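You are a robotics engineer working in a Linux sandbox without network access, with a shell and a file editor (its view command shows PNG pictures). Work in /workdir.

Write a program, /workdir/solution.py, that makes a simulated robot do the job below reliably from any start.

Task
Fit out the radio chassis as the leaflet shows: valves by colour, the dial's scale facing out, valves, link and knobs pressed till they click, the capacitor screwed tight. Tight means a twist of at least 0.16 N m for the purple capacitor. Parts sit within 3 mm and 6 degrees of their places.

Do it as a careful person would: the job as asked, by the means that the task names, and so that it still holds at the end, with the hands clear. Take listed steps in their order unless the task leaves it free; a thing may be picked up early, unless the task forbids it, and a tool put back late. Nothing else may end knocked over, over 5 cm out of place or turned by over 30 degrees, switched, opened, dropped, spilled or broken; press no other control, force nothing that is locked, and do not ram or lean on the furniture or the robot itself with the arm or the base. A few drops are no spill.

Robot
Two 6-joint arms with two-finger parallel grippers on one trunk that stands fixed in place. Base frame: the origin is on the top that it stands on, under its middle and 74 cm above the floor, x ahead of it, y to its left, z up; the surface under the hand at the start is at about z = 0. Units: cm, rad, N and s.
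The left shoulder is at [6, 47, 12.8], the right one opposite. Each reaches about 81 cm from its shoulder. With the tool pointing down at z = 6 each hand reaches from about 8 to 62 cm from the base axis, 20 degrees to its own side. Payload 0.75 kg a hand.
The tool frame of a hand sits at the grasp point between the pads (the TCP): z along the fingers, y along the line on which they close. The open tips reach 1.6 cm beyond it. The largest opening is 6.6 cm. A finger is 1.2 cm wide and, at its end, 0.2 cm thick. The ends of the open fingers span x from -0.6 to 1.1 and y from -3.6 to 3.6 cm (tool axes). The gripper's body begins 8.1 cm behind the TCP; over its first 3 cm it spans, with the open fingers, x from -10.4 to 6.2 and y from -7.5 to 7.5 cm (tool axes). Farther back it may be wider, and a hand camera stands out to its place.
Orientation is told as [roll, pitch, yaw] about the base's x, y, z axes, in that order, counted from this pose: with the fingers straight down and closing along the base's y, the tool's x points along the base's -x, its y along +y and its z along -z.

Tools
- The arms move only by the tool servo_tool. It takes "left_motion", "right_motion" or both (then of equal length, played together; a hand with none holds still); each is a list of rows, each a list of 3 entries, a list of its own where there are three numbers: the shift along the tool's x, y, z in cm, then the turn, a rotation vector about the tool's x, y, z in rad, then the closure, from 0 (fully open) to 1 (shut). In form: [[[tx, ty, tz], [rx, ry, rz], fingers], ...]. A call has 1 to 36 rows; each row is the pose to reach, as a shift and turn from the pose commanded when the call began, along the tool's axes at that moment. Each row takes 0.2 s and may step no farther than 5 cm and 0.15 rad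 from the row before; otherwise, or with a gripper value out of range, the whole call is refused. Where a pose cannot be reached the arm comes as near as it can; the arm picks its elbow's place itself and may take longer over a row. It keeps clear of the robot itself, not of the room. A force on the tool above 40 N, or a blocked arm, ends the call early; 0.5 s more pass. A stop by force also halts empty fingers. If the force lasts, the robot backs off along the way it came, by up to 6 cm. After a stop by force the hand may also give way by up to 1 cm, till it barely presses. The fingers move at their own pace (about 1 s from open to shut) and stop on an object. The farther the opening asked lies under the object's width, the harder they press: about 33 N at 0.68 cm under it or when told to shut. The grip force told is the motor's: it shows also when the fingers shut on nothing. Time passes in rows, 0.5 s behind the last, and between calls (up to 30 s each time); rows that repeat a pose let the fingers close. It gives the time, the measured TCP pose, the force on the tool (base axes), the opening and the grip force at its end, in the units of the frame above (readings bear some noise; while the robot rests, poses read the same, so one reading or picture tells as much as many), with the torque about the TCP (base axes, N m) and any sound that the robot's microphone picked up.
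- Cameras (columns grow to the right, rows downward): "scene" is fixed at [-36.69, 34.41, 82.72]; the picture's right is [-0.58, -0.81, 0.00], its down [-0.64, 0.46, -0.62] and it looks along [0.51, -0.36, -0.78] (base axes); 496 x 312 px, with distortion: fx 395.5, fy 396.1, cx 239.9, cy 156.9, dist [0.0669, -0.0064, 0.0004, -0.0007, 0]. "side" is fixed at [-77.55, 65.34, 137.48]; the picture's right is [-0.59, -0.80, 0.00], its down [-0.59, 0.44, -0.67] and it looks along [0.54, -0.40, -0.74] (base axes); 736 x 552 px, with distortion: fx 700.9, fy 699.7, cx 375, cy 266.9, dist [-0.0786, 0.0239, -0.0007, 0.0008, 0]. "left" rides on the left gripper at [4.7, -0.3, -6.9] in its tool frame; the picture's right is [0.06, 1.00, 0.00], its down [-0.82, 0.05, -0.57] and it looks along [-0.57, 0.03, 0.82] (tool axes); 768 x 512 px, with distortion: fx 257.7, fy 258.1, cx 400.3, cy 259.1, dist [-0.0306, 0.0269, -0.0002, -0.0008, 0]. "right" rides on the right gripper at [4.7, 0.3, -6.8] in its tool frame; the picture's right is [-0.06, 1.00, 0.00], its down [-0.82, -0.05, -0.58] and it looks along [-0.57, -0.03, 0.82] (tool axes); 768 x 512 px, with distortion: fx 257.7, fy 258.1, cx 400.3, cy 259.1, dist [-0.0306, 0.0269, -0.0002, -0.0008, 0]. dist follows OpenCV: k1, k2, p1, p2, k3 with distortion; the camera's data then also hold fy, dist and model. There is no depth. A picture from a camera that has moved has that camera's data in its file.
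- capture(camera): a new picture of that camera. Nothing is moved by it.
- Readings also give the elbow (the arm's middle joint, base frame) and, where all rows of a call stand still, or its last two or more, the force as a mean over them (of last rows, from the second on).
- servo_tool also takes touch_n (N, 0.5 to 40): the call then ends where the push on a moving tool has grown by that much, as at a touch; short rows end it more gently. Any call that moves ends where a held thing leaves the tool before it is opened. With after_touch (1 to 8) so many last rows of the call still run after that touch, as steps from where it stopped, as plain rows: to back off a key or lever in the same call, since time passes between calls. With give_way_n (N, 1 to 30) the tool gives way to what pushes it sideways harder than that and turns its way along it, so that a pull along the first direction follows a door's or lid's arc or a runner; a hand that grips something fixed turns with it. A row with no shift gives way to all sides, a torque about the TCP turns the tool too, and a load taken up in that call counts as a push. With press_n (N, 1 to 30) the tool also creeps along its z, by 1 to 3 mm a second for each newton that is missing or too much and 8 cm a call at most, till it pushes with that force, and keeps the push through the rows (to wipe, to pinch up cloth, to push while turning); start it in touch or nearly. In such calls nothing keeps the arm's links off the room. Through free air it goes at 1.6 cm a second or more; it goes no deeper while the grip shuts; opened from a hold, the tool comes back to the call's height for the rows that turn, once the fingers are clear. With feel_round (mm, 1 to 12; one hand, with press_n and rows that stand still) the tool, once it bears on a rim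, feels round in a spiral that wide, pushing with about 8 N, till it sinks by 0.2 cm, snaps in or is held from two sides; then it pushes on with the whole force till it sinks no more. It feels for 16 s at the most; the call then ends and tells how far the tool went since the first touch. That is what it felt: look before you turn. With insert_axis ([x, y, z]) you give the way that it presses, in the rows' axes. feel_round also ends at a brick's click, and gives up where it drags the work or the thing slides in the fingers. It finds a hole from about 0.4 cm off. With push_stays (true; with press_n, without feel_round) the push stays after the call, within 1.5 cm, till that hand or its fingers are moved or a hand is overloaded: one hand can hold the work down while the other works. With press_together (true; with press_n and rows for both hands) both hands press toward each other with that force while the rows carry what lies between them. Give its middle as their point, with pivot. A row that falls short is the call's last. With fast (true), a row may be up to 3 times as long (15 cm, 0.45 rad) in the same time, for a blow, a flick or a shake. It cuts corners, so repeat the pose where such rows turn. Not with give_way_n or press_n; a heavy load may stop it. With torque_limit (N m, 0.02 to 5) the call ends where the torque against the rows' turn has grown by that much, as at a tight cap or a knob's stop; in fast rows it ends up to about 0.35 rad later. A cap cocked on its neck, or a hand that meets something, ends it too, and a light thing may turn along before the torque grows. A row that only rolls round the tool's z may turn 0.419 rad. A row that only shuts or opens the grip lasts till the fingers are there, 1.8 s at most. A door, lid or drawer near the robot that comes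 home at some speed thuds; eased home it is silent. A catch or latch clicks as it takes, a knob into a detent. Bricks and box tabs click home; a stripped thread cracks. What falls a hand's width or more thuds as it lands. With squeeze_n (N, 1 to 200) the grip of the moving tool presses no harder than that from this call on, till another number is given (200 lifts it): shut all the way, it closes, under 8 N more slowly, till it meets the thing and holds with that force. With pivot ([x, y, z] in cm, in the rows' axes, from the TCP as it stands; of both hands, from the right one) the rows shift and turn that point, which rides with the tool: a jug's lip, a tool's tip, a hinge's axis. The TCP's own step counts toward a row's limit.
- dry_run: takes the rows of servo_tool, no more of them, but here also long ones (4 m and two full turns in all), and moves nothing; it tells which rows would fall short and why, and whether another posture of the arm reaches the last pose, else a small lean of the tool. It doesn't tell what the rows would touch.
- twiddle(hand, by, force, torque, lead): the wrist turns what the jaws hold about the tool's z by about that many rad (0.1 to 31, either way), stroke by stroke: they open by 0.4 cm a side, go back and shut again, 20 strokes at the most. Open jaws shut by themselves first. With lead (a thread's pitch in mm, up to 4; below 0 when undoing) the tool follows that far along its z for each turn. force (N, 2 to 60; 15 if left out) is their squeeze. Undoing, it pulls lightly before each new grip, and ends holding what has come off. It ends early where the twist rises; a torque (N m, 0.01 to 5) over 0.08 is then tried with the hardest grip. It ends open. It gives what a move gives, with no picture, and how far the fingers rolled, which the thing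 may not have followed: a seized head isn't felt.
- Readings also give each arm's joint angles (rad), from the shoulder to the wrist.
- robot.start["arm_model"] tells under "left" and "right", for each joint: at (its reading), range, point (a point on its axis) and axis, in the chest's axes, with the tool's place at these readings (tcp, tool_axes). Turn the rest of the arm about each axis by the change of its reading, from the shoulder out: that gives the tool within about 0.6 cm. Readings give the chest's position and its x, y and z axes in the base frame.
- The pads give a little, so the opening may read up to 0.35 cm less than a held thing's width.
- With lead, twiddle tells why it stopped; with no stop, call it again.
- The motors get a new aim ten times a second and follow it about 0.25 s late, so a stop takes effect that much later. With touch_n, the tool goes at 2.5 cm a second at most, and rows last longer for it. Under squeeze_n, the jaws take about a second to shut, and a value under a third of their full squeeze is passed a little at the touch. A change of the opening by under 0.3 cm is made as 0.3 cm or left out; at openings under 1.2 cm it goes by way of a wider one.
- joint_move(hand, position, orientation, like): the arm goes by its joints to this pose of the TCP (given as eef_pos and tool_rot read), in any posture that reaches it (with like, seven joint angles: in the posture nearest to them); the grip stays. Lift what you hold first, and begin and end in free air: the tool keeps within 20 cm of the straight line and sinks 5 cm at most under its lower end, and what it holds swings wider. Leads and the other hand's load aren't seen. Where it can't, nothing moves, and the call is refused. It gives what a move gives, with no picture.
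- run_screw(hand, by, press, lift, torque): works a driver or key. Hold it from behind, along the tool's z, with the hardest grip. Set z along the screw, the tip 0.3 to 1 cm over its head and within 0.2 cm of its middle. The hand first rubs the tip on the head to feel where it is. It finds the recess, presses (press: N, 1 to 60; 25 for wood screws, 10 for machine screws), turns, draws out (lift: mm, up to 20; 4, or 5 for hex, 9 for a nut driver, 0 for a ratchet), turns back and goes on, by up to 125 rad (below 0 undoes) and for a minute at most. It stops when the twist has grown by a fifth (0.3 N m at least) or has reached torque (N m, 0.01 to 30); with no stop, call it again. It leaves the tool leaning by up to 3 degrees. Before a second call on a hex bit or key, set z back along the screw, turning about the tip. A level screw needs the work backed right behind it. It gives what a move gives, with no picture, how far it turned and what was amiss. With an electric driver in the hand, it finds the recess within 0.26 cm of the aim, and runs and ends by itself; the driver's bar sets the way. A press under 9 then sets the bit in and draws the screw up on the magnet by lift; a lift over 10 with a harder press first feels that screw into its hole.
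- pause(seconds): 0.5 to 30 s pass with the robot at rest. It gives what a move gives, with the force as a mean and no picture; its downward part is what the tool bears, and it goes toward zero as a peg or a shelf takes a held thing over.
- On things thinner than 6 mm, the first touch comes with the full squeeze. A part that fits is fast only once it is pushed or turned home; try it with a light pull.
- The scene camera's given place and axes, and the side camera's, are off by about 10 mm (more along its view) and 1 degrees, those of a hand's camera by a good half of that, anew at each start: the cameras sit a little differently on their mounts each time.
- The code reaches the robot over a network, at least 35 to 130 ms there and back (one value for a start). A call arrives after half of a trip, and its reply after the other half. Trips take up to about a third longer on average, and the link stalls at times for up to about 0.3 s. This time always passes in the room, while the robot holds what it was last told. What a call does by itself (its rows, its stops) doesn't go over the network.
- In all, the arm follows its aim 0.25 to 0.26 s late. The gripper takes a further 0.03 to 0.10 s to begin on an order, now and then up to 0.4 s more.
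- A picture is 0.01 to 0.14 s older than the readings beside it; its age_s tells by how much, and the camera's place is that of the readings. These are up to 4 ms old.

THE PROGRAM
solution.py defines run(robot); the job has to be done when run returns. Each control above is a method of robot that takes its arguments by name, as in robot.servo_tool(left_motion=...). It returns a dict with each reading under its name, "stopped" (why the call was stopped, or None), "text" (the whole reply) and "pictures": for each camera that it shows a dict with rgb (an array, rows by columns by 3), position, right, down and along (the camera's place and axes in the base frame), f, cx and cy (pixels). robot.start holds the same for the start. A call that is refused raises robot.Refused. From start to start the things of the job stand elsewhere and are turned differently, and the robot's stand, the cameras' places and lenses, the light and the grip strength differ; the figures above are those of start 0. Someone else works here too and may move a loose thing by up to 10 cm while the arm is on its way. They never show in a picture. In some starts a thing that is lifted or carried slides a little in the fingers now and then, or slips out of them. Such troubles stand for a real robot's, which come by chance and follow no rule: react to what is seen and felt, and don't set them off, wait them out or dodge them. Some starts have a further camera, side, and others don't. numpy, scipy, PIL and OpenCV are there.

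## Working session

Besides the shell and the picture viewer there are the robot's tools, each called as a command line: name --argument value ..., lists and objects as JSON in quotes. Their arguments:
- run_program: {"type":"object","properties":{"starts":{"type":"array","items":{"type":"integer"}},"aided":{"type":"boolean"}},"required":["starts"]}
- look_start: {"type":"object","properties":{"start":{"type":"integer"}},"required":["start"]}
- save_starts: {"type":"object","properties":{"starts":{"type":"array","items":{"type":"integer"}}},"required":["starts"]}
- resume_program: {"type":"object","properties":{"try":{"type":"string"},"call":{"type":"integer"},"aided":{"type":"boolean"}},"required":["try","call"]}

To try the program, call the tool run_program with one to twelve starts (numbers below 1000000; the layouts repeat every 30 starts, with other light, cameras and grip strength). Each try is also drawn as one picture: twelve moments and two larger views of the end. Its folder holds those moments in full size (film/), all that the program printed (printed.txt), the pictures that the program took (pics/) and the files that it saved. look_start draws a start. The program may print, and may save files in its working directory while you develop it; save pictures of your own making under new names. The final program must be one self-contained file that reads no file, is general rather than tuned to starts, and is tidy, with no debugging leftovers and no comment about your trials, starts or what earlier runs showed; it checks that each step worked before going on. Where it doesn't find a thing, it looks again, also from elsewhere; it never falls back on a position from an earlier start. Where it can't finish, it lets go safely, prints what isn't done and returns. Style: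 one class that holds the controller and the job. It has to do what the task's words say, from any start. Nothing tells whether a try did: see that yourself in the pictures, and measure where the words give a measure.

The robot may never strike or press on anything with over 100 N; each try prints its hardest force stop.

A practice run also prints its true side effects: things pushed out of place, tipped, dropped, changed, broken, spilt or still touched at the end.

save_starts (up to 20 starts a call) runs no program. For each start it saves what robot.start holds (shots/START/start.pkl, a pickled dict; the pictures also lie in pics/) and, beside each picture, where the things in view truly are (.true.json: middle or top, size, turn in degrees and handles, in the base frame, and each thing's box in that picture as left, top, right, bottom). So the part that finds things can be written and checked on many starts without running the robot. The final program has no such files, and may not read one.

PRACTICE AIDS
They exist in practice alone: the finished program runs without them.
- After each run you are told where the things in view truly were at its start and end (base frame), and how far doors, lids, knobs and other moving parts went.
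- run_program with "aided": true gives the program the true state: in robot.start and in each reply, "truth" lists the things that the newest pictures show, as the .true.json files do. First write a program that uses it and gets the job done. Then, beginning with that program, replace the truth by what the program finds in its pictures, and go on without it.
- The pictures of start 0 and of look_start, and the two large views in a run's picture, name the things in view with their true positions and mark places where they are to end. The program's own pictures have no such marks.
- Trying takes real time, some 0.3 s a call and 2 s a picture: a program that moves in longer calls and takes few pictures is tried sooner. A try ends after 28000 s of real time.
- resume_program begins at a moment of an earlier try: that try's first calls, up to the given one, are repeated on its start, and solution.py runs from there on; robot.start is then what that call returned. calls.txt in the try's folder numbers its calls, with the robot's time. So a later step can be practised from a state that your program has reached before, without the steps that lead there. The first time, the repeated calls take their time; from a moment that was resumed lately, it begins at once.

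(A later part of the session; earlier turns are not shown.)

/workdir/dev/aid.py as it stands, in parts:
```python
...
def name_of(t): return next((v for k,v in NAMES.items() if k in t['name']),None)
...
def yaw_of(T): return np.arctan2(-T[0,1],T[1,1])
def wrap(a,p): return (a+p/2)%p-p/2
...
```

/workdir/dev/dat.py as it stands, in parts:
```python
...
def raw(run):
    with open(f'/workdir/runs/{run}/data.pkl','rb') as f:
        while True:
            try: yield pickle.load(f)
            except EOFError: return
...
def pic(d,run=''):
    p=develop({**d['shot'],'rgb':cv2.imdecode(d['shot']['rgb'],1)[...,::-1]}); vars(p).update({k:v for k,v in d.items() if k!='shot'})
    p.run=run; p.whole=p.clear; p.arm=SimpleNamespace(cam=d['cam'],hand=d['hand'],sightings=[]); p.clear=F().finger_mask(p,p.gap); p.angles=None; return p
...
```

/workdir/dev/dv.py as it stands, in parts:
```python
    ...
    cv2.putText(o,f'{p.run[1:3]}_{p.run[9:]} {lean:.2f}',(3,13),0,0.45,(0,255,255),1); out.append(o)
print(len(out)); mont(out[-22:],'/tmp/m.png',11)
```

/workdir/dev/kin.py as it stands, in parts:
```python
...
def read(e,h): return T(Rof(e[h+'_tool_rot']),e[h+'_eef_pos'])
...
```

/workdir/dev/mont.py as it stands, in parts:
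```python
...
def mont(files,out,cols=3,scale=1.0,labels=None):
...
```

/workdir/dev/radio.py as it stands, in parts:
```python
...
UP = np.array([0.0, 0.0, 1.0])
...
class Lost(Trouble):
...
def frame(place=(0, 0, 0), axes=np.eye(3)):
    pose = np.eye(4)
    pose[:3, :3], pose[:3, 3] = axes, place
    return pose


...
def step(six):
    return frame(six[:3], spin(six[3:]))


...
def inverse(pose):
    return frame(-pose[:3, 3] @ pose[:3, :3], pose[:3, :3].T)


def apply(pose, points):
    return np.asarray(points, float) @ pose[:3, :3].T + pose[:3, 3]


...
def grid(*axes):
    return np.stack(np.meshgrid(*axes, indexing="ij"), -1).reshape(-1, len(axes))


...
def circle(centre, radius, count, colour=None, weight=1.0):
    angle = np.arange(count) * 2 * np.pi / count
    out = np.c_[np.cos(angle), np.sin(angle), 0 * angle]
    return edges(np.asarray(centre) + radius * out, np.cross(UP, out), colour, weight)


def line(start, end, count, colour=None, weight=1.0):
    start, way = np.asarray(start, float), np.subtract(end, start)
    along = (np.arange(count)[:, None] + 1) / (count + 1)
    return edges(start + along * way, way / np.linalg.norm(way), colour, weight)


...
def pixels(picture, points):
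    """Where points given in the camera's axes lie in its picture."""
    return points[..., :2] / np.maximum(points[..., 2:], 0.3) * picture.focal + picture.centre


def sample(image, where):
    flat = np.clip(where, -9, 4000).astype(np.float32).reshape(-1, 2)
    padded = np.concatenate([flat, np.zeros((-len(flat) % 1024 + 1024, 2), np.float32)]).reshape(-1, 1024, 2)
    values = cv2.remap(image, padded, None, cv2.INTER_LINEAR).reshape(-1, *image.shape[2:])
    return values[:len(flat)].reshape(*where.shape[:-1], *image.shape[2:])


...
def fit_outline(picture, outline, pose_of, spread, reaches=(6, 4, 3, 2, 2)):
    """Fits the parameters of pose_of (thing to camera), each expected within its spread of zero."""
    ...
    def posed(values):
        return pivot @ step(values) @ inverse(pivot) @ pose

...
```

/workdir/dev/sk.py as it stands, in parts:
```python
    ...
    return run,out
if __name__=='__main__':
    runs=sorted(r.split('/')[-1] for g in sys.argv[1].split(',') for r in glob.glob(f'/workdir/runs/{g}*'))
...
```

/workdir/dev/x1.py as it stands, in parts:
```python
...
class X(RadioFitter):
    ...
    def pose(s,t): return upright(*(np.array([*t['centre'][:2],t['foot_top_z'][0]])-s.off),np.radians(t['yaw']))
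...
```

```bash
cd /workdir/dev; cat lo4.py; cat > dset.py <<'E'
from dat import *
D=[]
for run in sorted(r.split('/')[-1] for g in ('015','016','017','018') for r in glob.glob(f'/workdir/runs/{g}*')):
    try:
        for d in raw(run):
            if d.get('name')=='dial': d['run']=run; D.append(d)
    except FileNotFoundError: pass
pickle.dump(D,open('/tmp/dial.pkl','wb')); import collections; print(collections.Counter((d['run'],) for d in D)); print(collections.Counter(d['tag'] for d in D))
print([t for t in D[5]['truth'] if name_of(t)=='dial'])
E
python dset.py
```

```text
"""replays sight_held / is_home / relocate for logged pictures"""
from dat import *
kinds,tags,runs=sys.argv[1].split(','),sys.argv[2].split(','),sys.argv[3]
class G(F):
    def where(s,arm): return arm.T
    def gap(s,arm): return arm.g
    def snap(s,arm): return arm.p
    def refer(s,p): pass
s=G(); R={}
for p in data(runs,lambda d:d.get('name') in kinds and d['tag'] in tags):
    a=p.arm; a.T=p.pose@inverse(p.cam); a.g=p.gap; a.p=p; t0=time.time() if 0 else 0
    c=[t for t in p.truth if name_of(t)==p.name]
    if not c: continue
    t=min(c,key=lambda t:np.linalg.norm((pose_of(t,p.y0)-p.guess)[:3,3])); C=np.array(t['centre'])-(19,p.y0,0); C[2]=np.mean(t['foot_top_z']); h=KINDS[p.name].height; x=''
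    if p.tag in('held','over','slot'):
        a.part=SimpleNamespace(name=p.name); a.held=a.taken=inverse(a.T)@p.guess; s.sight_held(p); q=a.T@a.held
    elif p.tag=='home': part=SimpleNamespace(name=p.name,pose=p.guess); x=s.is_home(a,part); q=part.pose
    else: q,_=relocate(p,p.name,p.guess,1.2 if p.tag=='close' else .45)
    d=(C-apply(q,h/2*UP))@spin((0,0,heading(a.T))); r=rate(p,p.name,q)[0]; tilt=np.degrees(np.arccos(min(q[2,2],1)))
    R.setdefault((p.name,p.tag),[]).append([*d,tilt-t['tilt'],r])
    if len(sys.argv)>4 and (abs(d).max()>float(sys.argv[4]) or r<.2): print(p.run,p.n,p.name,p.tag,d,round(tilt,1),t['tilt'],round(r,2),x)
for k,v in R.items(): v=np.array(v); print(k,len(v),'med',np.median(v,0),'mad',1.5*np.median(abs(v-np.median(v,0)),0),'max',abs(v).max(0)[:4],'min',v[:,4].min().round(2))
Counter({('016_start45',): 94, ('018_start33',): 40, ('018_start50',): 39, ('016_start31',): 38, ('018_start53',): 21, ('016_start30',): 12, ('016_start47',): 12, ('016_start44',): 11, ('015_start10',): 9, ('015_start8',): 8, ('018_start51',): 8, ('018_start55',): 8, ('015_start4',): 7, ('016_start42',): 7, ('018_start19',): 7, ('018_start41',): 7, ('018_start45',): 7, ('018_start62',): 7, ('015_start16',): 6, ('015_start19',): 6, ('015_start23',): 6, ('015_start27',): 6, ('015_start3',): 6, ('015_start7',): 6, ('016_start35',): 6, ('016_start36',): 6, ('016_start39',): 6})
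Counter({'over': 165, 'slot': 82, 'close': 48, 'held': 39, 'low': 36, 'home': 26})
[{'name': 'tuning dial plate', 'centre': [12.6, 8.1, 10.6], 'size': [12.0, 0.4, 5.5], 'yaw': -90.0, 'tilt': 0, 'foot_top_z': [7.8, 13.4]}]
```

```bash
cd /workdir/dev; cat > dn.py <<'E'
from dat import *
import time
def find_edges2(picture, pose, rows, reach):
    at = pixels(picture, apply(pose, rows[:, :3]))
    along = pixels(picture, apply(pose, rows[:, :3] + 0.01 * rows[:, 3:6])) - at
    along /= np.linalg.norm(along, axis=1, keepdims=True) + 1e-12
    across = np.c_[along[:, 1], -along[:, 0]]
    offsets = np.arange(-reach - 2, reach + 2.01, 0.5)
    probes = at[:, None] + offsets[:, None] * across[:, None]
    values = sum(sample(picture.rgb, probes + k * along[:, None]) for k in (-1, 0, 1)) / 3
    logs, wide = np.log(values + 8), values[:, 8:] - values[:, :-8]
    slope = ((values[:, 5:-3] - values[:, 3:-5]) * wide).sum(2) / np.sqrt(3 * (wide ** 2).sum(2) + 1e-6)
    wanted = rows[:, None, 6:9]
    miss = np.linalg.norm(logs[:, 8:] - logs[:, :-8] - wanted, axis=2) / np.linalg.norm(wanted, axis=2)
    near = np.exp(-0.5 * (offsets[4:-4] / reach) ** 2)
    merit = slope * np.clip(2 * (0.85 - np.nan_to_num(miss)), 0, 1) * near
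    merit = merit[:, 1:-1] * (slope[:, 1:-1] >= slope[:, 2:]) * (slope[:, 1:-1] >= slope[:, :-2])
    index, best = np.arange(len(rows)), merit.argmax(1)
    before, peak, after = (slope[index, best + k] for k in range(3))
    fine = np.clip(0.5 * (before - after) / np.minimum(before - 2 * peak + after, -1e-6), -1, 1)
    found = at + (offsets[best + 5] + 0.5 * fine)[:, None] * across
    seen = sample(picture.clear, at) > 0
    return found, across, seen, seen & (merit[index, best] > TH) & (sample(picture.clear, found) > 0)
TH=1.0
radio.find_edges=find_edges2
HT,HS,LS,L,TOP,TS,BAND=0.2,0.237,5.25,6.0,5.5,5.53,5.05
def outline(eye):
    near=np.sign(eye[1]); rows=[]
    def L_(a,b,n,w=1): rows.append(line(np.multiply(a,(1,near,1)),np.multiply(b,(1,near,1)),n,None,w))
    for s in (1,-1):
        face=eye[0]*s>HS
        L_((s*HS,-LS,BAND if face else TS),(s*HS,LS,BAND if face else TS),30)
        L_((s*HT,LS,TOP),(s*HT,L,TOP),3)
        if eye[1]*near>L or face: L_((s*HT,L,0),(s*HT,L,TOP),14)
        if face: L_((s*HT,0,0),(s*HT,L,0),8)
    for y,z in ((-L,TOP),(LS,TS),(L,TOP),(L,0))[:3+(eye[1]*near>L)]: L_((-HT*.7,y,z),(HT*.7,y,z),8,CW)
    return np.vstack(rows)
CW=0.5
def draw(p,q,k=1.3,text=''):
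    o=cv2.resize(np.ascontiguousarray((255*(np.clip(p.rgb,0,255)/255)**.6).astype(np.uint8)[...,::-1]),None,fx=k,fy=k,interpolation=cv2.INTER_CUBIC)
    S=inverse(p.pose)@q; U=pixels(p,apply(S,outline(inverse(S)[:3,3])[:,:3]))
    for u in U: cv2.circle(o,tuple(((u+.5)*k-.5).round().astype(int)),0,(0,255,0),-1)
    c=int(np.median(U[:,0])*k); w=int(55*k); o=np.ascontiguousarray(o[:int(400*k),max(c-w,0):c+w][::-1,::-1]); cv2.putText(o,text,(3,13),0,0.45,(0,255,255),1); return o
def load(want=lambda d:True):
    for d in pickle.load(open('/tmp/dial.pkl','rb')):
        if want(d): yield pic(d,d['run'])
def truth(p):
    t=[t for t in p.truth if name_of(t)=='dial']
    if not t: return None,None
    t=t[0]; C=np.array(t['centre'])-(19,p.y0,0); C[2]=np.mean(t['foot_top_z']); return C,t
if __name__=='__main__':
    out=[]; cnt={}
    for p in load(lambda d:d['tag']=='over' and d['run']>'018'):
        cnt[p.run]=cnt.get(p.run,0)+1
        if cnt[p.run]!=1: continue
        C,t=truth(p); g=frame(C-2.75*UP); view=SimpleNamespace(**{**vars(p),'clear':p.whole})
        piv=frame(C+1.35*UP); posed=lambda v: piv@step(v)@inverse(piv)@g
        f=fit_outline(view,outline,lambda v:inverse(p.pose)@posed(v),[.2,.2,.2,.01,.01,.02],(10,8,6,4,3,2,2)); q=posed(f.values)
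        print(p.run,p.n,f.hits,round(f.share,2),f.values[:3],np.degrees(f.values[3:]).round(1),t['tilt'],t['yaw']); out.append(draw(p,q,2,p.run[9:]))
    mont(out,'/tmp/m.png',9)
E
python dn.py
```

```text
018_start19 491 123 0.92 [-0.13  0.06 -0.09] [ 0.7 -0.2 -0.3] 1 -90.0
018_start33 516 98 0.78 [-0.05  0.02  0.01] [0.5 0.3 0.2] 0 -90.0
018_start41 473 103 0.77 [-0.06  0.13 -0.1 ] [-0.3  0.1  0.6] 0 -89.0
018_start45 514 84 0.74 [-0.    0.04  0.04] [-0.3  0.   0.5] 0 -90.0
018_start50 466 102 0.81 [-0.16 -0.   -0.15] [ 0.3 -0.5 -0.1] 1 -90.0
018_start51 521 86 0.82 [-0.12  0.01 -0.17] [-0.5  0.5  0. ] 1 -90.0
018_start53 551 109 0.81 [-0.18  0.02  0.13] [-0.5  0.1 -0.1] 0 -90.0
018_start55 471 107 0.85 [-0.1   0.13 -0.07] [-0.2  0.4 -0. ] 1 -90.0
018_start62 458 80 0.89 [ 0.03  0.11 -0.16] [-0. -0.  0.] 0 -90.0
```

View /tmp/m.png

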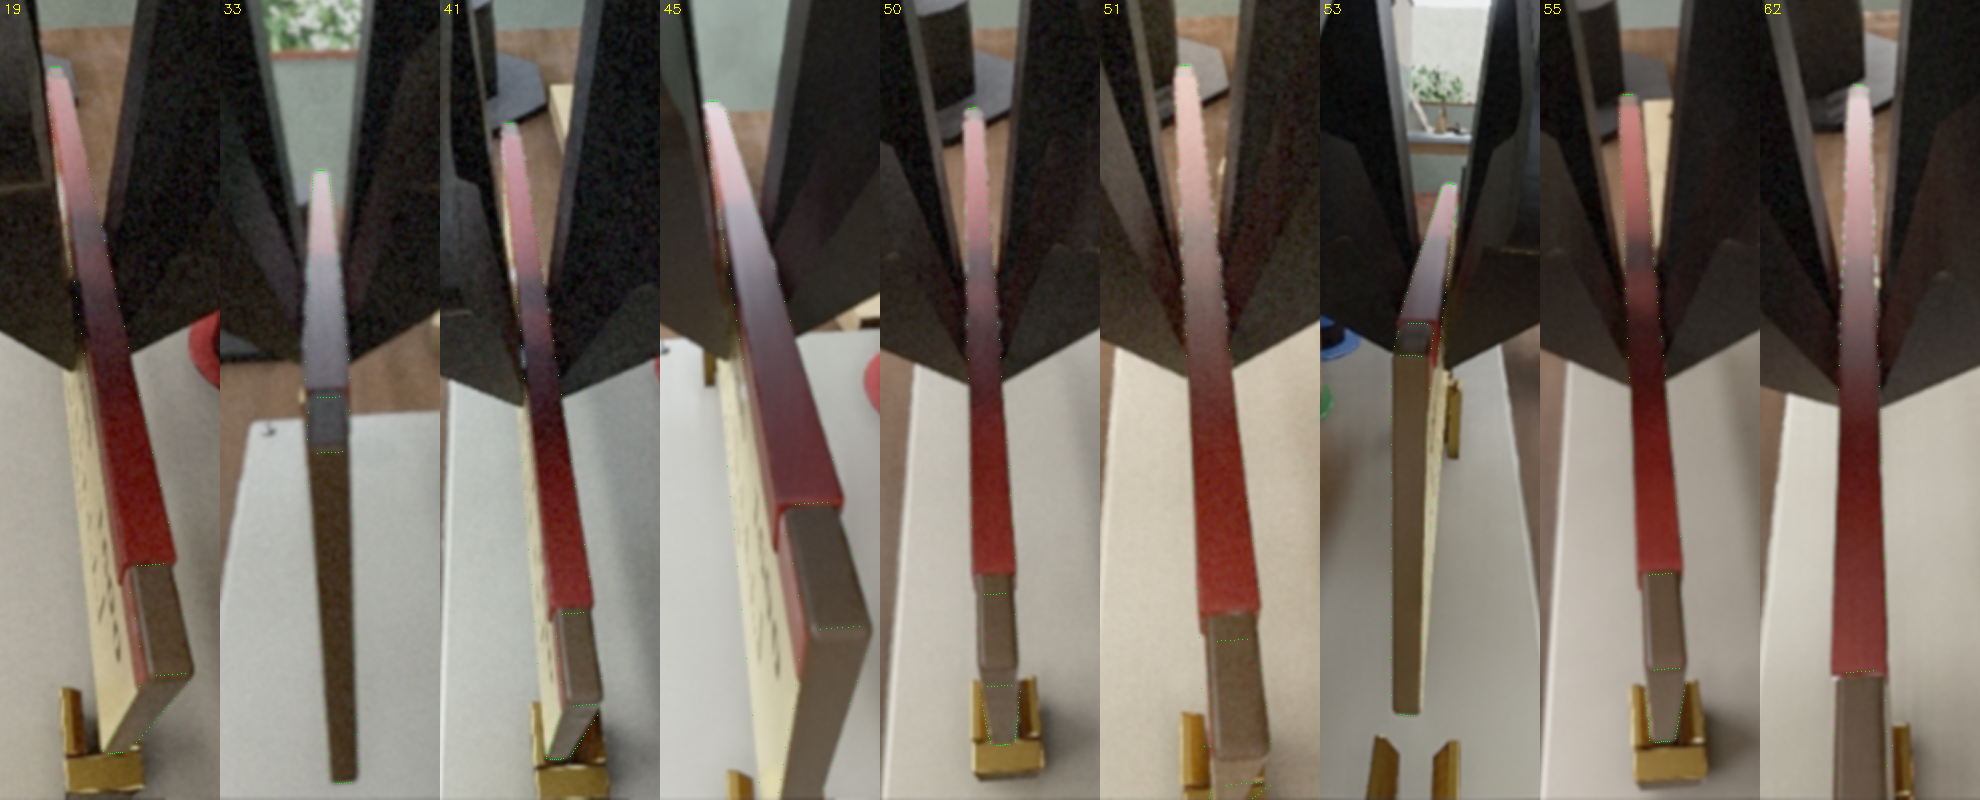

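```bash
cd /workdir/dev; cat > dn2.py <<'E'
from dn import *
import os
P=dict(cw=2.0,neutral=0.4,sat=0.06,pa=1.0,ps=0.4,pt=2.0,HT=0.19,LS=5.25,L=5.98,TS=5.53,HS=0.237,fw=0.5)
P.update(eval(os.environ.get('P','{}')))
def outline(eye,n=1):
    HT,LS,L,TS,HS=(P[k] for k in 'HT LS L TS HS'.split())
    near=np.sign(eye[1]); lines=[]; end=eye[1]*near>L
    for s in (1,-1):
        z=5.05 if eye[0]*s>HS else TS
        lines+=[((s*HS,-LS,z),(s*HS,LS,z),10),((s*HT,LS,5.5),(s*HT,L,5.5),1)]+[((s*HT,L,0),(s*HT,L,5.5),4)]*int(end)
    lines+=[((-.12,y,z),(.12,y,z),3) for y,z in ((-L,5.5),(LS,TS),(L,5.5),(L,0))[:3+end]]
    return np.vstack([line(np.multiply(a,(1,near,1)),np.multiply(b,(1,near,1)),c*n,None,P['fw'] if a[0]==-b[0] else 1) for a,b,c in lines])
import dn; dn.outline=lambda eye: outline(eye,3)
def locate_dial(picture,pose,pivot,twists,slides,alongs):
    view=SimpleNamespace(**{**vars(picture),'clear':picture.whole})
    g=[np.linalg.norm(cv2.Sobel(picture.logs,-1,*way,scale=1/8),axis=2) for way in ((1,0),(0,1))]
    crisp=[(a-0.5*b)/(a+P['sat']) -P['neutral'] for a,b in (g,g[::-1])]
    crisp=[cv2.dilate(c,np.ones((3,3)))*picture.whole for c in crisp]
    posed=lambda v: pivot@step(v)@inverse(pivot)@pose
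    shifts=grid([0],alongs,slides); best=[]
    for twist in twists:
        into=inverse(picture.pose)@posed((0,0,0,twist,0,0)); rows=outline(inverse(into)[:3,3])
        at=pixels(picture,apply(into,rows[:,:3])+(shifts@pivot[:3,:3].T@picture.pose[:3,:3])[:,None]); cross=rows[:,3]!=0
        score=sample(crisp[0],at[:,~cross]).sum(1)+P['cw']/3*sample(crisp[1],at[:,cross]).sum(1)
        score-=P['pa']*abs(shifts[:,1])+P['ps']*abs(shifts[:,2])+P['pt']*abs(twist)
        best.append((score.max(),np.r_[shifts[score.argmax()],twist,0,0]))
    sc,start=max(best,key=lambda e:e[0])
    fit=fit_outline(view,lambda eye:outline(eye,3),lambda v:inverse(picture.pose)@posed(start+v),[.2,.1,.1,.02,.006,.03],(12,8,6,4,3,2))
    return posed(start+fit.values),fit.share,sc
def lateral(picture,pose,pivot):
    view=SimpleNamespace(**{**vars(picture),'clear':picture.whole}); posed=lambda v: pivot@step(v)@inverse(pivot)@pose
    fit=fit_outline(view,lambda eye:outline(eye,3),lambda v:inverse(picture.pose)@posed(v),[.2,.001,.001,1e-4,.006,.03],(16,12,8,6,4))
    return posed(fit.values)
if __name__=='__main__':
    out=[]; last={}; E=[]; thr=float(sys.argv[2])
    for p in load(lambda d:d['tag'] in('low','held','over','slot') and any(d['run'].startswith(r) for r in sys.argv[1].split(','))):
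        T=p.pose@inverse(p.cam); C,t=truth(p)
        if t is None: continue
        if p.tag=='low': g=p.guess; tw=[0]
        else: g=T@last[p.run]; tw=np.arange(-.3,.301,.012)
        if p.tag!='low' and p.gap<0.2: continue
        piv=frame(apply(T,PAD),g[:3,:3]); t0=time.time(); q=g
        if p.tag=='low':
            for _ in range(2): q,share,sc=locate_dial(p,q,piv,tw,np.arange(-.3,.31,.06),np.arange(-.5,.51,.03))
        else:
            if last[p.run+'new']: q,share,sc=locate_dial(p,q,piv,[0],np.arange(-.3,.31,.06),np.arange(-.3,.31,.03))
            q,share,sc=locate_dial(p,q,piv,tw,np.arange(-1.5,.61,.07),np.arange(-.6,.61,.04))
        H=inverse(T)@q
        if p.tag=='low': H[1,3]=0
        last[p.run]=H; last[p.run+'new']=p.tag=='low'
        d=C-apply(q,2.75*UP); tilt=np.degrees(np.arccos(min(q[2,2],1))); dy=np.degrees(wrap(np.radians(t['yaw']+90)-yaw_of(q),np.pi))
        bad=abs(d).max()>thr or abs(tilt-t['tilt'])>2.5; E.append([*d,tilt-t['tilt'],dy,bad,p.tag=='over'])
        if bad: print(p.run[1:3],p.run[9:],p.n,p.tag,d,f'tilt {tilt:.1f}',t['tilt'],f'dyaw {dy:.1f} share {share:.2f} sc {sc:.1f} {time.time()-t0:.1f}s'); out.append(draw(p,q,1.3,f'{p.run[9:]} {p.n}'))
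    E=np.array(E); O=E[E[:,6]>0]; print(len(E),'bad',E[:,5].sum(),'over med',np.median(O,0)[:5],'mad',1.5*np.median(abs(O-np.median(O,0)),0)[:5])
    if out: mont(out[:26],'/tmp/m.png',13)
E
time python dn2.py 018 0.35
```

```text
18 33 514 held [ 0.3   0.14 -0.19] tilt 16.8 0 dyaw -0.7 share 0.66 sc 13.9 0.2s
18 33 516 over [ 0.04 -0.    0.26] tilt 3.6 0 dyaw -0.1 share 0.66 sc 14.8 0.1s
18 33 530 slot [ 0.08 -0.45 -0.2 ] tilt 10.8 12 dyaw -0.8 share 0.75 sc 14.7 0.1s
18 33 554 slot [ 0.01 -0.36  0.2 ] tilt 33.4 44 dyaw 0.7 share 0.72 sc 13.3 0.1s
18 33 556 over [ 0.03 -0.27  0.66] tilt 22.6 41 dyaw 0.9 share 0.64 sc 14.2 0.1s
18 33 561 over [-0.04 -0.16  0.57] tilt 24.3 42 dyaw 0.0 share 0.62 sc 13.7 0.1s
18 33 566 held [-0.   -0.03  0.32] tilt 25.1 42 dyaw 1.1 share 0.64 sc 14.9 0.1s
18 33 571 over [-0.02 -0.02  0.74] tilt 32.2 42 dyaw 0.5 share 0.78 sc 8.3 0.1s
18 33 581 slot [ 0.08 -1.04  1.39] tilt 33.1 52 dyaw 2.5 share 0.69 sc 8.6 0.1s
18 33 583 over [-0.01 -0.85  1.57] tilt 23.7 43 dyaw 1.4 share 0.63 sc 14.0 0.1s
18 33 588 over [-0.11 -0.01  2.61] tilt 6.8 42 dyaw 3.9 share 0.67 sc 8.7 0.1s
18 33 593 over [-0.05 -0.82  3.21] tilt 19.4 42 dyaw -3.3 share 0.56 sc 6.4 0.1s
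18 33 598 over [-0.27 -0.03  4.73] tilt 11.5 42 dyaw -3.4 share 0.48 sc 4.7 0.1s
18 33 608 slot [-0.22 -2.62  5.25] tilt 31.1 52 dyaw -2.9 share 0.41 sc 6.6 0.1s
18 33 610 over [-0.27 -1.38  5.79] tilt 22.2 42 dyaw -3.0 share 0.39 sc 9.9 0.1s
18 33 614 over [-0.27 -2.9   6.32] tilt 26.6 41 dyaw -2.5 share 0.40 sc 8.4 0.1s
18 33 618 slot [-0.33 -4.79  6.98] tilt 35.0 51 dyaw -1.3 share 0.50 sc 9.5 0.1s
18 33 620 over [-0.48 -1.85  9.58] tilt 15.6 41 dyaw -2.2 share 0.41 sc 9.5 0.1s
18 33 622 over [-0.75 -4.03  8.14] tilt 29.3 41 dyaw -0.0 share 0.56 sc 3.6 0.1s
18 33 631 slot [-1.21 -7.8   3.69] tilt 57.9 51 dyaw -6.0 share 0.49 sc -1.7 0.1s
18 33 633 over [ -3.17 -11.44   1.37] tilt 66.3 40 dyaw -18.0 share 0.44 sc 2.2 0.1s
18 33 638 over [-13.49 -30.73   0.43] tilt 67.3 41 dyaw -15.7 share 0.37 sc 7.7 0.1s
18 33 643 held [-282.25 -543.02   96.33] tilt 0.0 41 dyaw 20.0 share 0.29 sc 8.5 0.1s
18 33 648 held [-1854899.43 -3713757.04   860654.57] tilt 0.0 42 dyaw 32.4 share 1.00 sc 1.2 0.1s
18 33 659 slot [-1.28e+18 -3.10e+18  9.62e+17] tilt 0.0 48 dyaw 22.5 share 0.00 sc 1.4 0.1s
18 33 678 low [ 0.36 -0.21 -0.08] tilt 6.8 7 dyaw -0.8 share 0.88 sc 15.1 0.1s
18 50 557 slot [ 0.26  0.4  -0.93] tilt 17.8 4 dyaw 1.4 share 0.54 sc 12.6 0.1s
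18 50 559 over [ 0.71  0.19 -1.05] tilt 7.2 15 dyaw -2.3 share 0.79 sc 11.2 0.1s
18 50 564 over [ 0.75  0.4  -1.27] tilt 10.8 6 dyaw -2.9 share 0.67 sc 13.2 0.1s
18 50 574 slot [ 0.78  0.74 -1.2 ] tilt 22.4 4 dyaw -3.3 share 0.83 sc 13.1 0.1s
18 50 607 low [ 2.63  0.49 -0.57] tilt 0.9 90 dyaw -0.0 share 0.57 sc 3.9 0.1s
18 50 629 low [ 2.33  0.99 -1.23] tilt 0.4 90 dyaw 0.4 share 0.57 sc 3.8 0.1s
18 50 651 low [ 2.32  0.99 -1.47] tilt 1.1 90 dyaw -0.0 share 0.52 sc 4.6 0.0s
18 50 673 low [ 2.98 -0.37 -0.27] tilt 0.6 90 dyaw -1.1 share 0.49 sc 1.4 0.1s
18 51 519 held [ 0.2  -0.47 -0.22] tilt 4.0 1 dyaw 0.3 share 0.80 sc 15.2 0.2s
18 51 521 over [ 0.09 -0.63 -0.02] tilt 5.3 1 dyaw 0.0 share 0.73 sc 14.5 0.1s
18 51 526 over [ 0.14 -0.61  0.04] tilt 4.9 2 dyaw -0.1 share 0.75 sc 15.5 0.1s
18 51 531 over [ 0.14 -0.56  0.02] tilt 5.1 1 dyaw 0.1 share 0.76 sc 14.8 0.1s
18 51 545 slot [ 0.08 -0.67  0.12] tilt 0.3 3 dyaw -0.1 share 0.78 sc 13.1 0.1s
18 53 549 held [ 0.46  0.02 -0.17] tilt 1.0 1 dyaw 0.8 share 0.80 sc 16.4 0.2s
18 53 572 slot [ 0.15  0.37 -0.13] tilt 15.3 13 dyaw 0.4 share 0.86 sc 15.7 0.1s
18 53 579 over [ 0.14 -0.41 -0.14] tilt 2.9 5 dyaw -0.4 share 0.75 sc 17.1 0.1s
18 53 584 over [ 0.31 -0.41 -0.38] tilt 3.7 5 dyaw -0.8 share 0.78 sc 17.1 0.1s
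18 53 612 over [ 0.28 -0.11 -0.38] tilt 6.7 8 dyaw 0.5 share 0.91 sc 16.5 0.1s
18 62 472 slot [ 0.06 -0.45 -0.33] tilt 5.8 0 dyaw -0.0 share 0.66 sc 12.8 0.1s
115 bad 45.0 over med [ 0.09 -0.04  0.    0.22  0.03] mad [0.12 0.13 0.19 1.2  0.61]
real	0m18.715s
user	0m18.922s
sys	0m0.447s
```

```bash
cd /workdir/dev; sed -i 's/piv=frame(apply(T,PAD),g\[:3,:3\])/piv=frame(apply(T,PAD),spin((0,0,heading(g))))/' dn2.py; sed -i 's/if p.tag!=.low. and p.gap<0.2: continue/if p.tag!="low" and p.gap<0.2 or t["tilt"]>25: continue/' dn2.py; python dn2.py 018 0.4
```

```text
18 33 530 slot [ 0.09 -0.45 -0.2 ] tilt 10.8 12 dyaw -0.8 share 0.73 sc 14.7 0.1s
18 50 464 held [-0.07  0.33  0.13] tilt 4.8 1 dyaw -0.3 share 0.69 sc 17.2 0.1s
18 50 557 slot [ 0.31 -0.02 -0.91] tilt 18.4 4 dyaw 0.9 share 0.44 sc 12.6 0.1s
18 50 559 over [ 0.38  0.04 -1.23] tilt 2.9 15 dyaw 0.9 share 0.79 sc 11.1 0.1s
18 50 564 over [ 0.77  0.26 -1.26] tilt 6.4 6 dyaw -2.9 share 0.67 sc 13.5 0.1s
18 50 574 slot [ 0.8   0.46 -1.18] tilt 16.2 4 dyaw -3.4 share 0.83 sc 13.4 0.1s
18 51 519 held [ 0.2  -0.47 -0.21] tilt 4.0 1 dyaw 0.3 share 0.82 sc 15.2 0.1s
18 51 521 over [ 0.09 -0.63 -0.05] tilt 5.6 1 dyaw 0.1 share 0.71 sc 14.5 0.1s
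18 51 526 over [ 0.14 -0.61  0.05] tilt 4.9 2 dyaw -0.1 share 0.75 sc 15.4 0.1s
18 51 531 over [ 0.14 -0.56  0.02] tilt 5.1 1 dyaw 0.1 share 0.76 sc 14.8 0.1s
18 51 545 slot [ 0.08 -0.67  0.12] tilt 0.3 3 dyaw -0.1 share 0.79 sc 13.1 0.1s
18 53 549 held [ 0.46  0.02 -0.17] tilt 1.0 1 dyaw 0.8 share 0.80 sc 16.4 0.1s
18 53 579 over [ 0.12 -0.41 -0.13] tilt 2.9 5 dyaw -0.3 share 0.80 sc 17.1 0.1s
18 53 584 over [ 0.29 -0.4  -0.37] tilt 3.7 5 dyaw -0.8 share 0.83 sc 17.3 0.1s
18 62 456 held [ 0.12 -0.4  -0.12] tilt 5.6 0 dyaw -1.2 share 0.62 sc 12.4 0.1s
18 62 458 over [-0.07 -0.39 -0.22] tilt 5.7 0 dyaw -0.2 share 0.64 sc 13.5 0.1s
18 62 463 over [-0.04 -0.34 -0.29] tilt 6.0 0 dyaw -0.1 share 0.70 sc 13.7 0.1s
18 62 472 slot [ 0.07 -0.44 -0.34] tilt 5.9 0 dyaw -0.1 share 0.69 sc 13.7 0.1s
88 bad 18.0 over med [ 0.12 -0.01 -0.07  0.31  0.1 ] mad [0.11 0.09 0.12 0.72 0.52]
```

View /tmp/m.png

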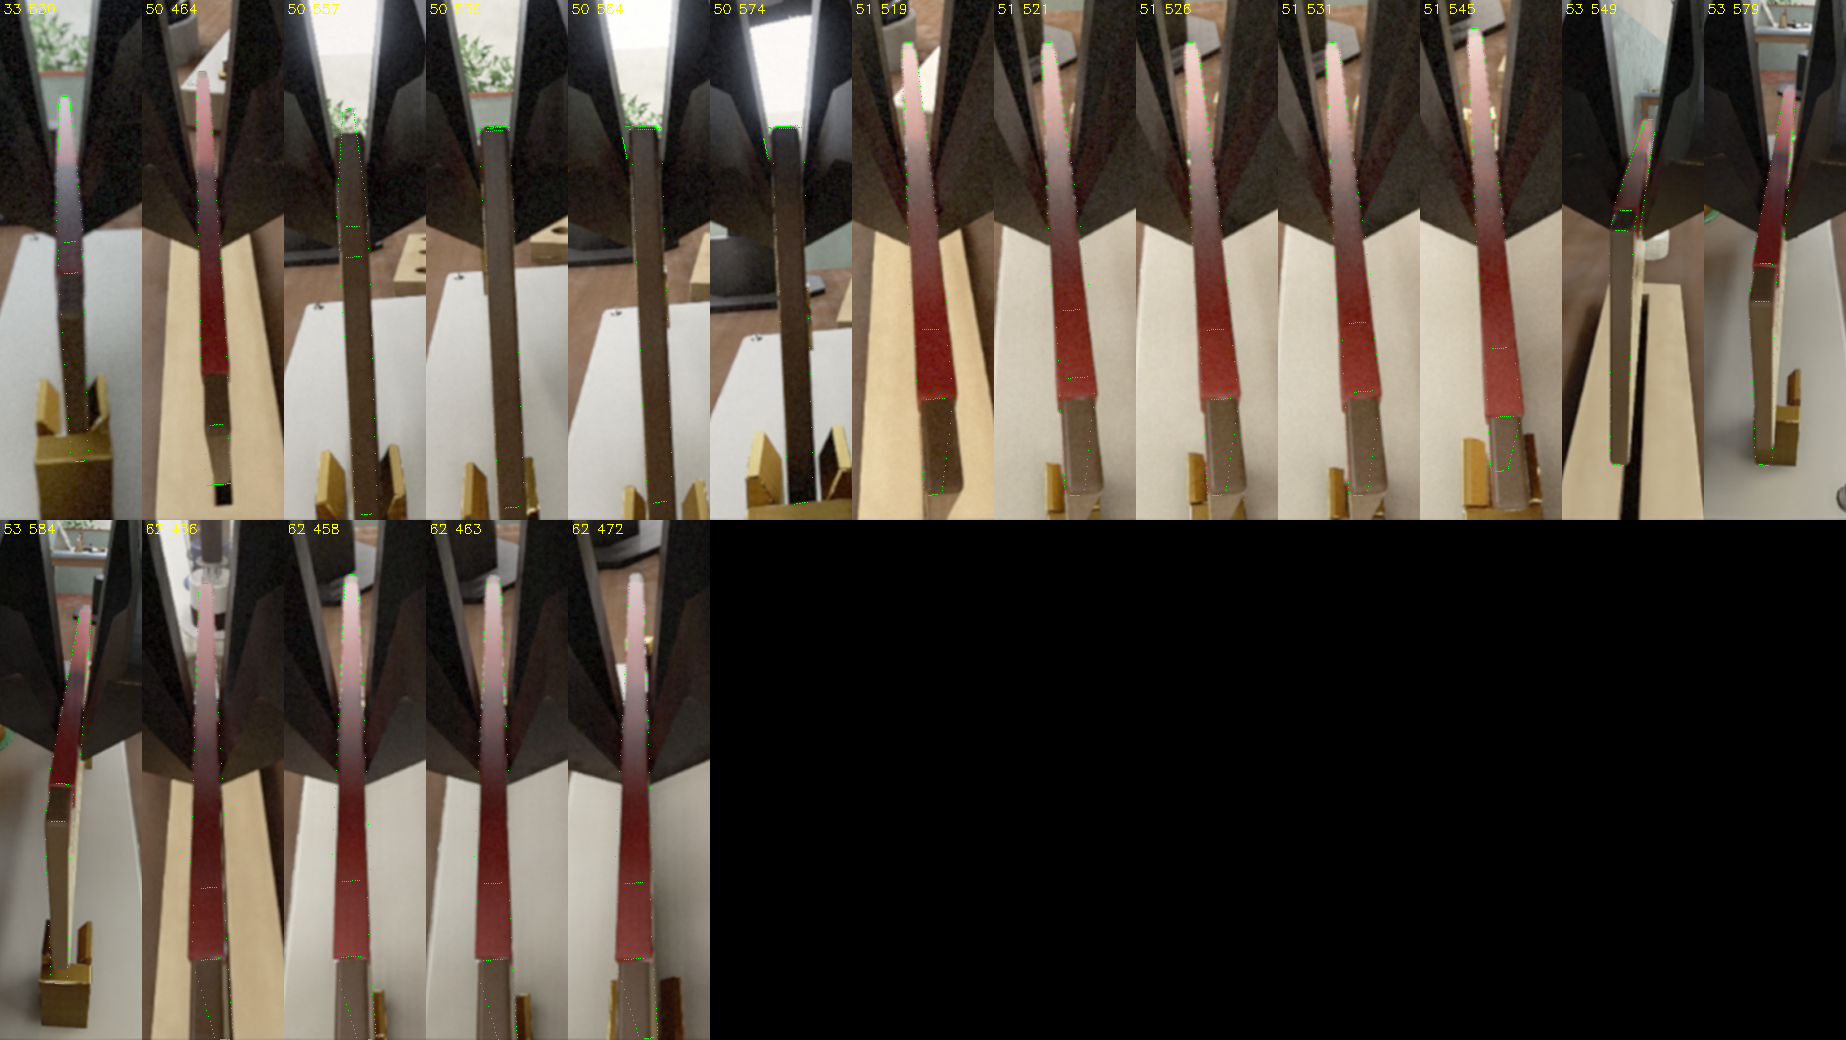

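```bash
cd /workdir/dev; python - <<'E'
s=open('dn2.py').read()
s=s.replace("""        score-=P['pa']""","""        near=np.sign(inverse(into)[1,3]); ends=pixels(picture,apply(into,[(0,near*y,5.5) for y in (4.8,5.15,5.35,5.8)])+(shifts@pivot[:3,:3].T@picture.pose[:3,:3])[:,None])
        score+=P['rw']*sample(red,ends)@(1,1,-1,-1)
        score-=P['pa']""").replace("    shifts=grid([0],alongs","    red=np.clip(picture.logs[...,0]-picture.logs[...,1],0,0.5)*picture.whole\n    shifts=grid([0],alongs").replace("fw=0.5)","fw=0.5,rw=3)")
s=s.replace('or t["tilt"]>25','or t["tilt"]>25 or (p.run=="018_start50" and p.n>550)')
open('dn2.py','w').write(s)
E
python dn2.py 015,016,018 0.4
```

```text
15 10 516 low [ 0.18 -0.59 -0.13] tilt 1.6 0 dyaw 0.1 share 0.79 sc 13.1 0.1s
15 10 520 held [ 0.13 -0.51 -0.04] tilt 1.5 0 dyaw -0.4 share 0.90 sc 13.0 0.1s
15 10 522 over [ 0.14 -0.41  0.06] tilt 2.0 1 dyaw -0.1 share 0.74 sc 12.8 0.1s
15 10 527 over [ 0.06 -0.45  0.05] tilt 1.2 1 dyaw 0.1 share 0.80 sc 12.7 0.1s
15 10 537 over [ 0.07 -0.4   0.02] tilt 1.1 1 dyaw 0.4 share 0.77 sc 12.6 0.1s
15 10 544 slot [ 0.16 -0.5   0.03] tilt 0.3 1 dyaw -0.1 share 0.77 sc 13.1 0.1s
15 3 489 held [ 0.06 -0.44 -0.03] tilt 2.2 1 dyaw 0.2 share 0.61 sc 16.3 0.2s
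16 30 453 over [ 0.06 -0.   -0.1 ] tilt 0.4 3 dyaw -0.4 share 0.82 sc 13.7 0.1s
16 31 492 slot [ 0.23  0.14 -0.49] tilt 2.9 0 dyaw -0.0 share 0.79 sc 12.8 0.1s
16 31 497 over [ 0.24  0.15 -0.47] tilt 2.6 0 dyaw 0.6 share 0.90 sc 13.2 0.1s
16 31 525 over [ 0.22  0.19 -0.48] tilt 0.1 3 dyaw 0.4 share 0.68 sc 13.3 0.1s
16 31 530 over [ 0.22  0.17 -0.41] tilt 0.2 2 dyaw 0.9 share 0.74 sc 12.9 0.1s
16 31 555 over [ 0.2   0.06 -0.38] tilt 2.5 0 dyaw 1.2 share 0.77 sc 13.0 0.1s
16 45 797 low [ 0.35  0.53 -0.03] tilt 0.1 7 dyaw -0.9 share 0.39 sc 7.5 0.1s
16 45 802 held [ 0.29  0.21 -0.54] tilt 6.1 7 dyaw 0.4 share 0.69 sc 13.7 0.2s
16 45 953 low [0.18 0.26 0.21] tilt 0.6 7 dyaw 1.0 share 0.76 sc 12.9 0.1s
18 33 530 slot [ 0.11 -0.58  0.04] tilt 14.5 12 dyaw -0.4 share 0.70 sc 15.5 0.1s
18 33 532 over [ 0.1  -0.75  0.28] tilt 14.7 12 dyaw 0.2 share 0.71 sc 15.9 0.1s
18 33 537 over [ 0.05 -0.86  0.1 ] tilt 19.9 15 dyaw -1.2 share 0.61 sc 14.2 0.1s
18 33 539 over [ 0.14 -0.5   1.05] tilt 15.5 19 dyaw -2.1 share 0.55 sc 15.3 0.1s
18 33 678 low [ 0.4  -0.06 -0.12] tilt 6.5 7 dyaw -0.9 share 0.86 sc 15.3 0.1s
18 41 471 held [-0.1   0.12  0.18] tilt 3.6 0 dyaw 0.4 share 0.73 sc 17.8 0.2s
18 50 464 held [-0.13  0.4  -0.58] tilt 3.7 1 dyaw -0.6 share 0.73 sc 19.4 0.2s
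18 53 549 held [ 0.46  0.02 -0.17] tilt 0.9 1 dyaw 0.8 share 0.80 sc 18.4 0.2s
18 62 456 held [ 0.12 -0.05 -0.45] tilt 0.9 0 dyaw -0.7 share 0.79 sc 13.2 0.2s
291 bad 25.0 over med [ 0.13  0.02 -0.08  0.21  0.36] mad [0.08 0.15 0.15 0.84 0.58]
```

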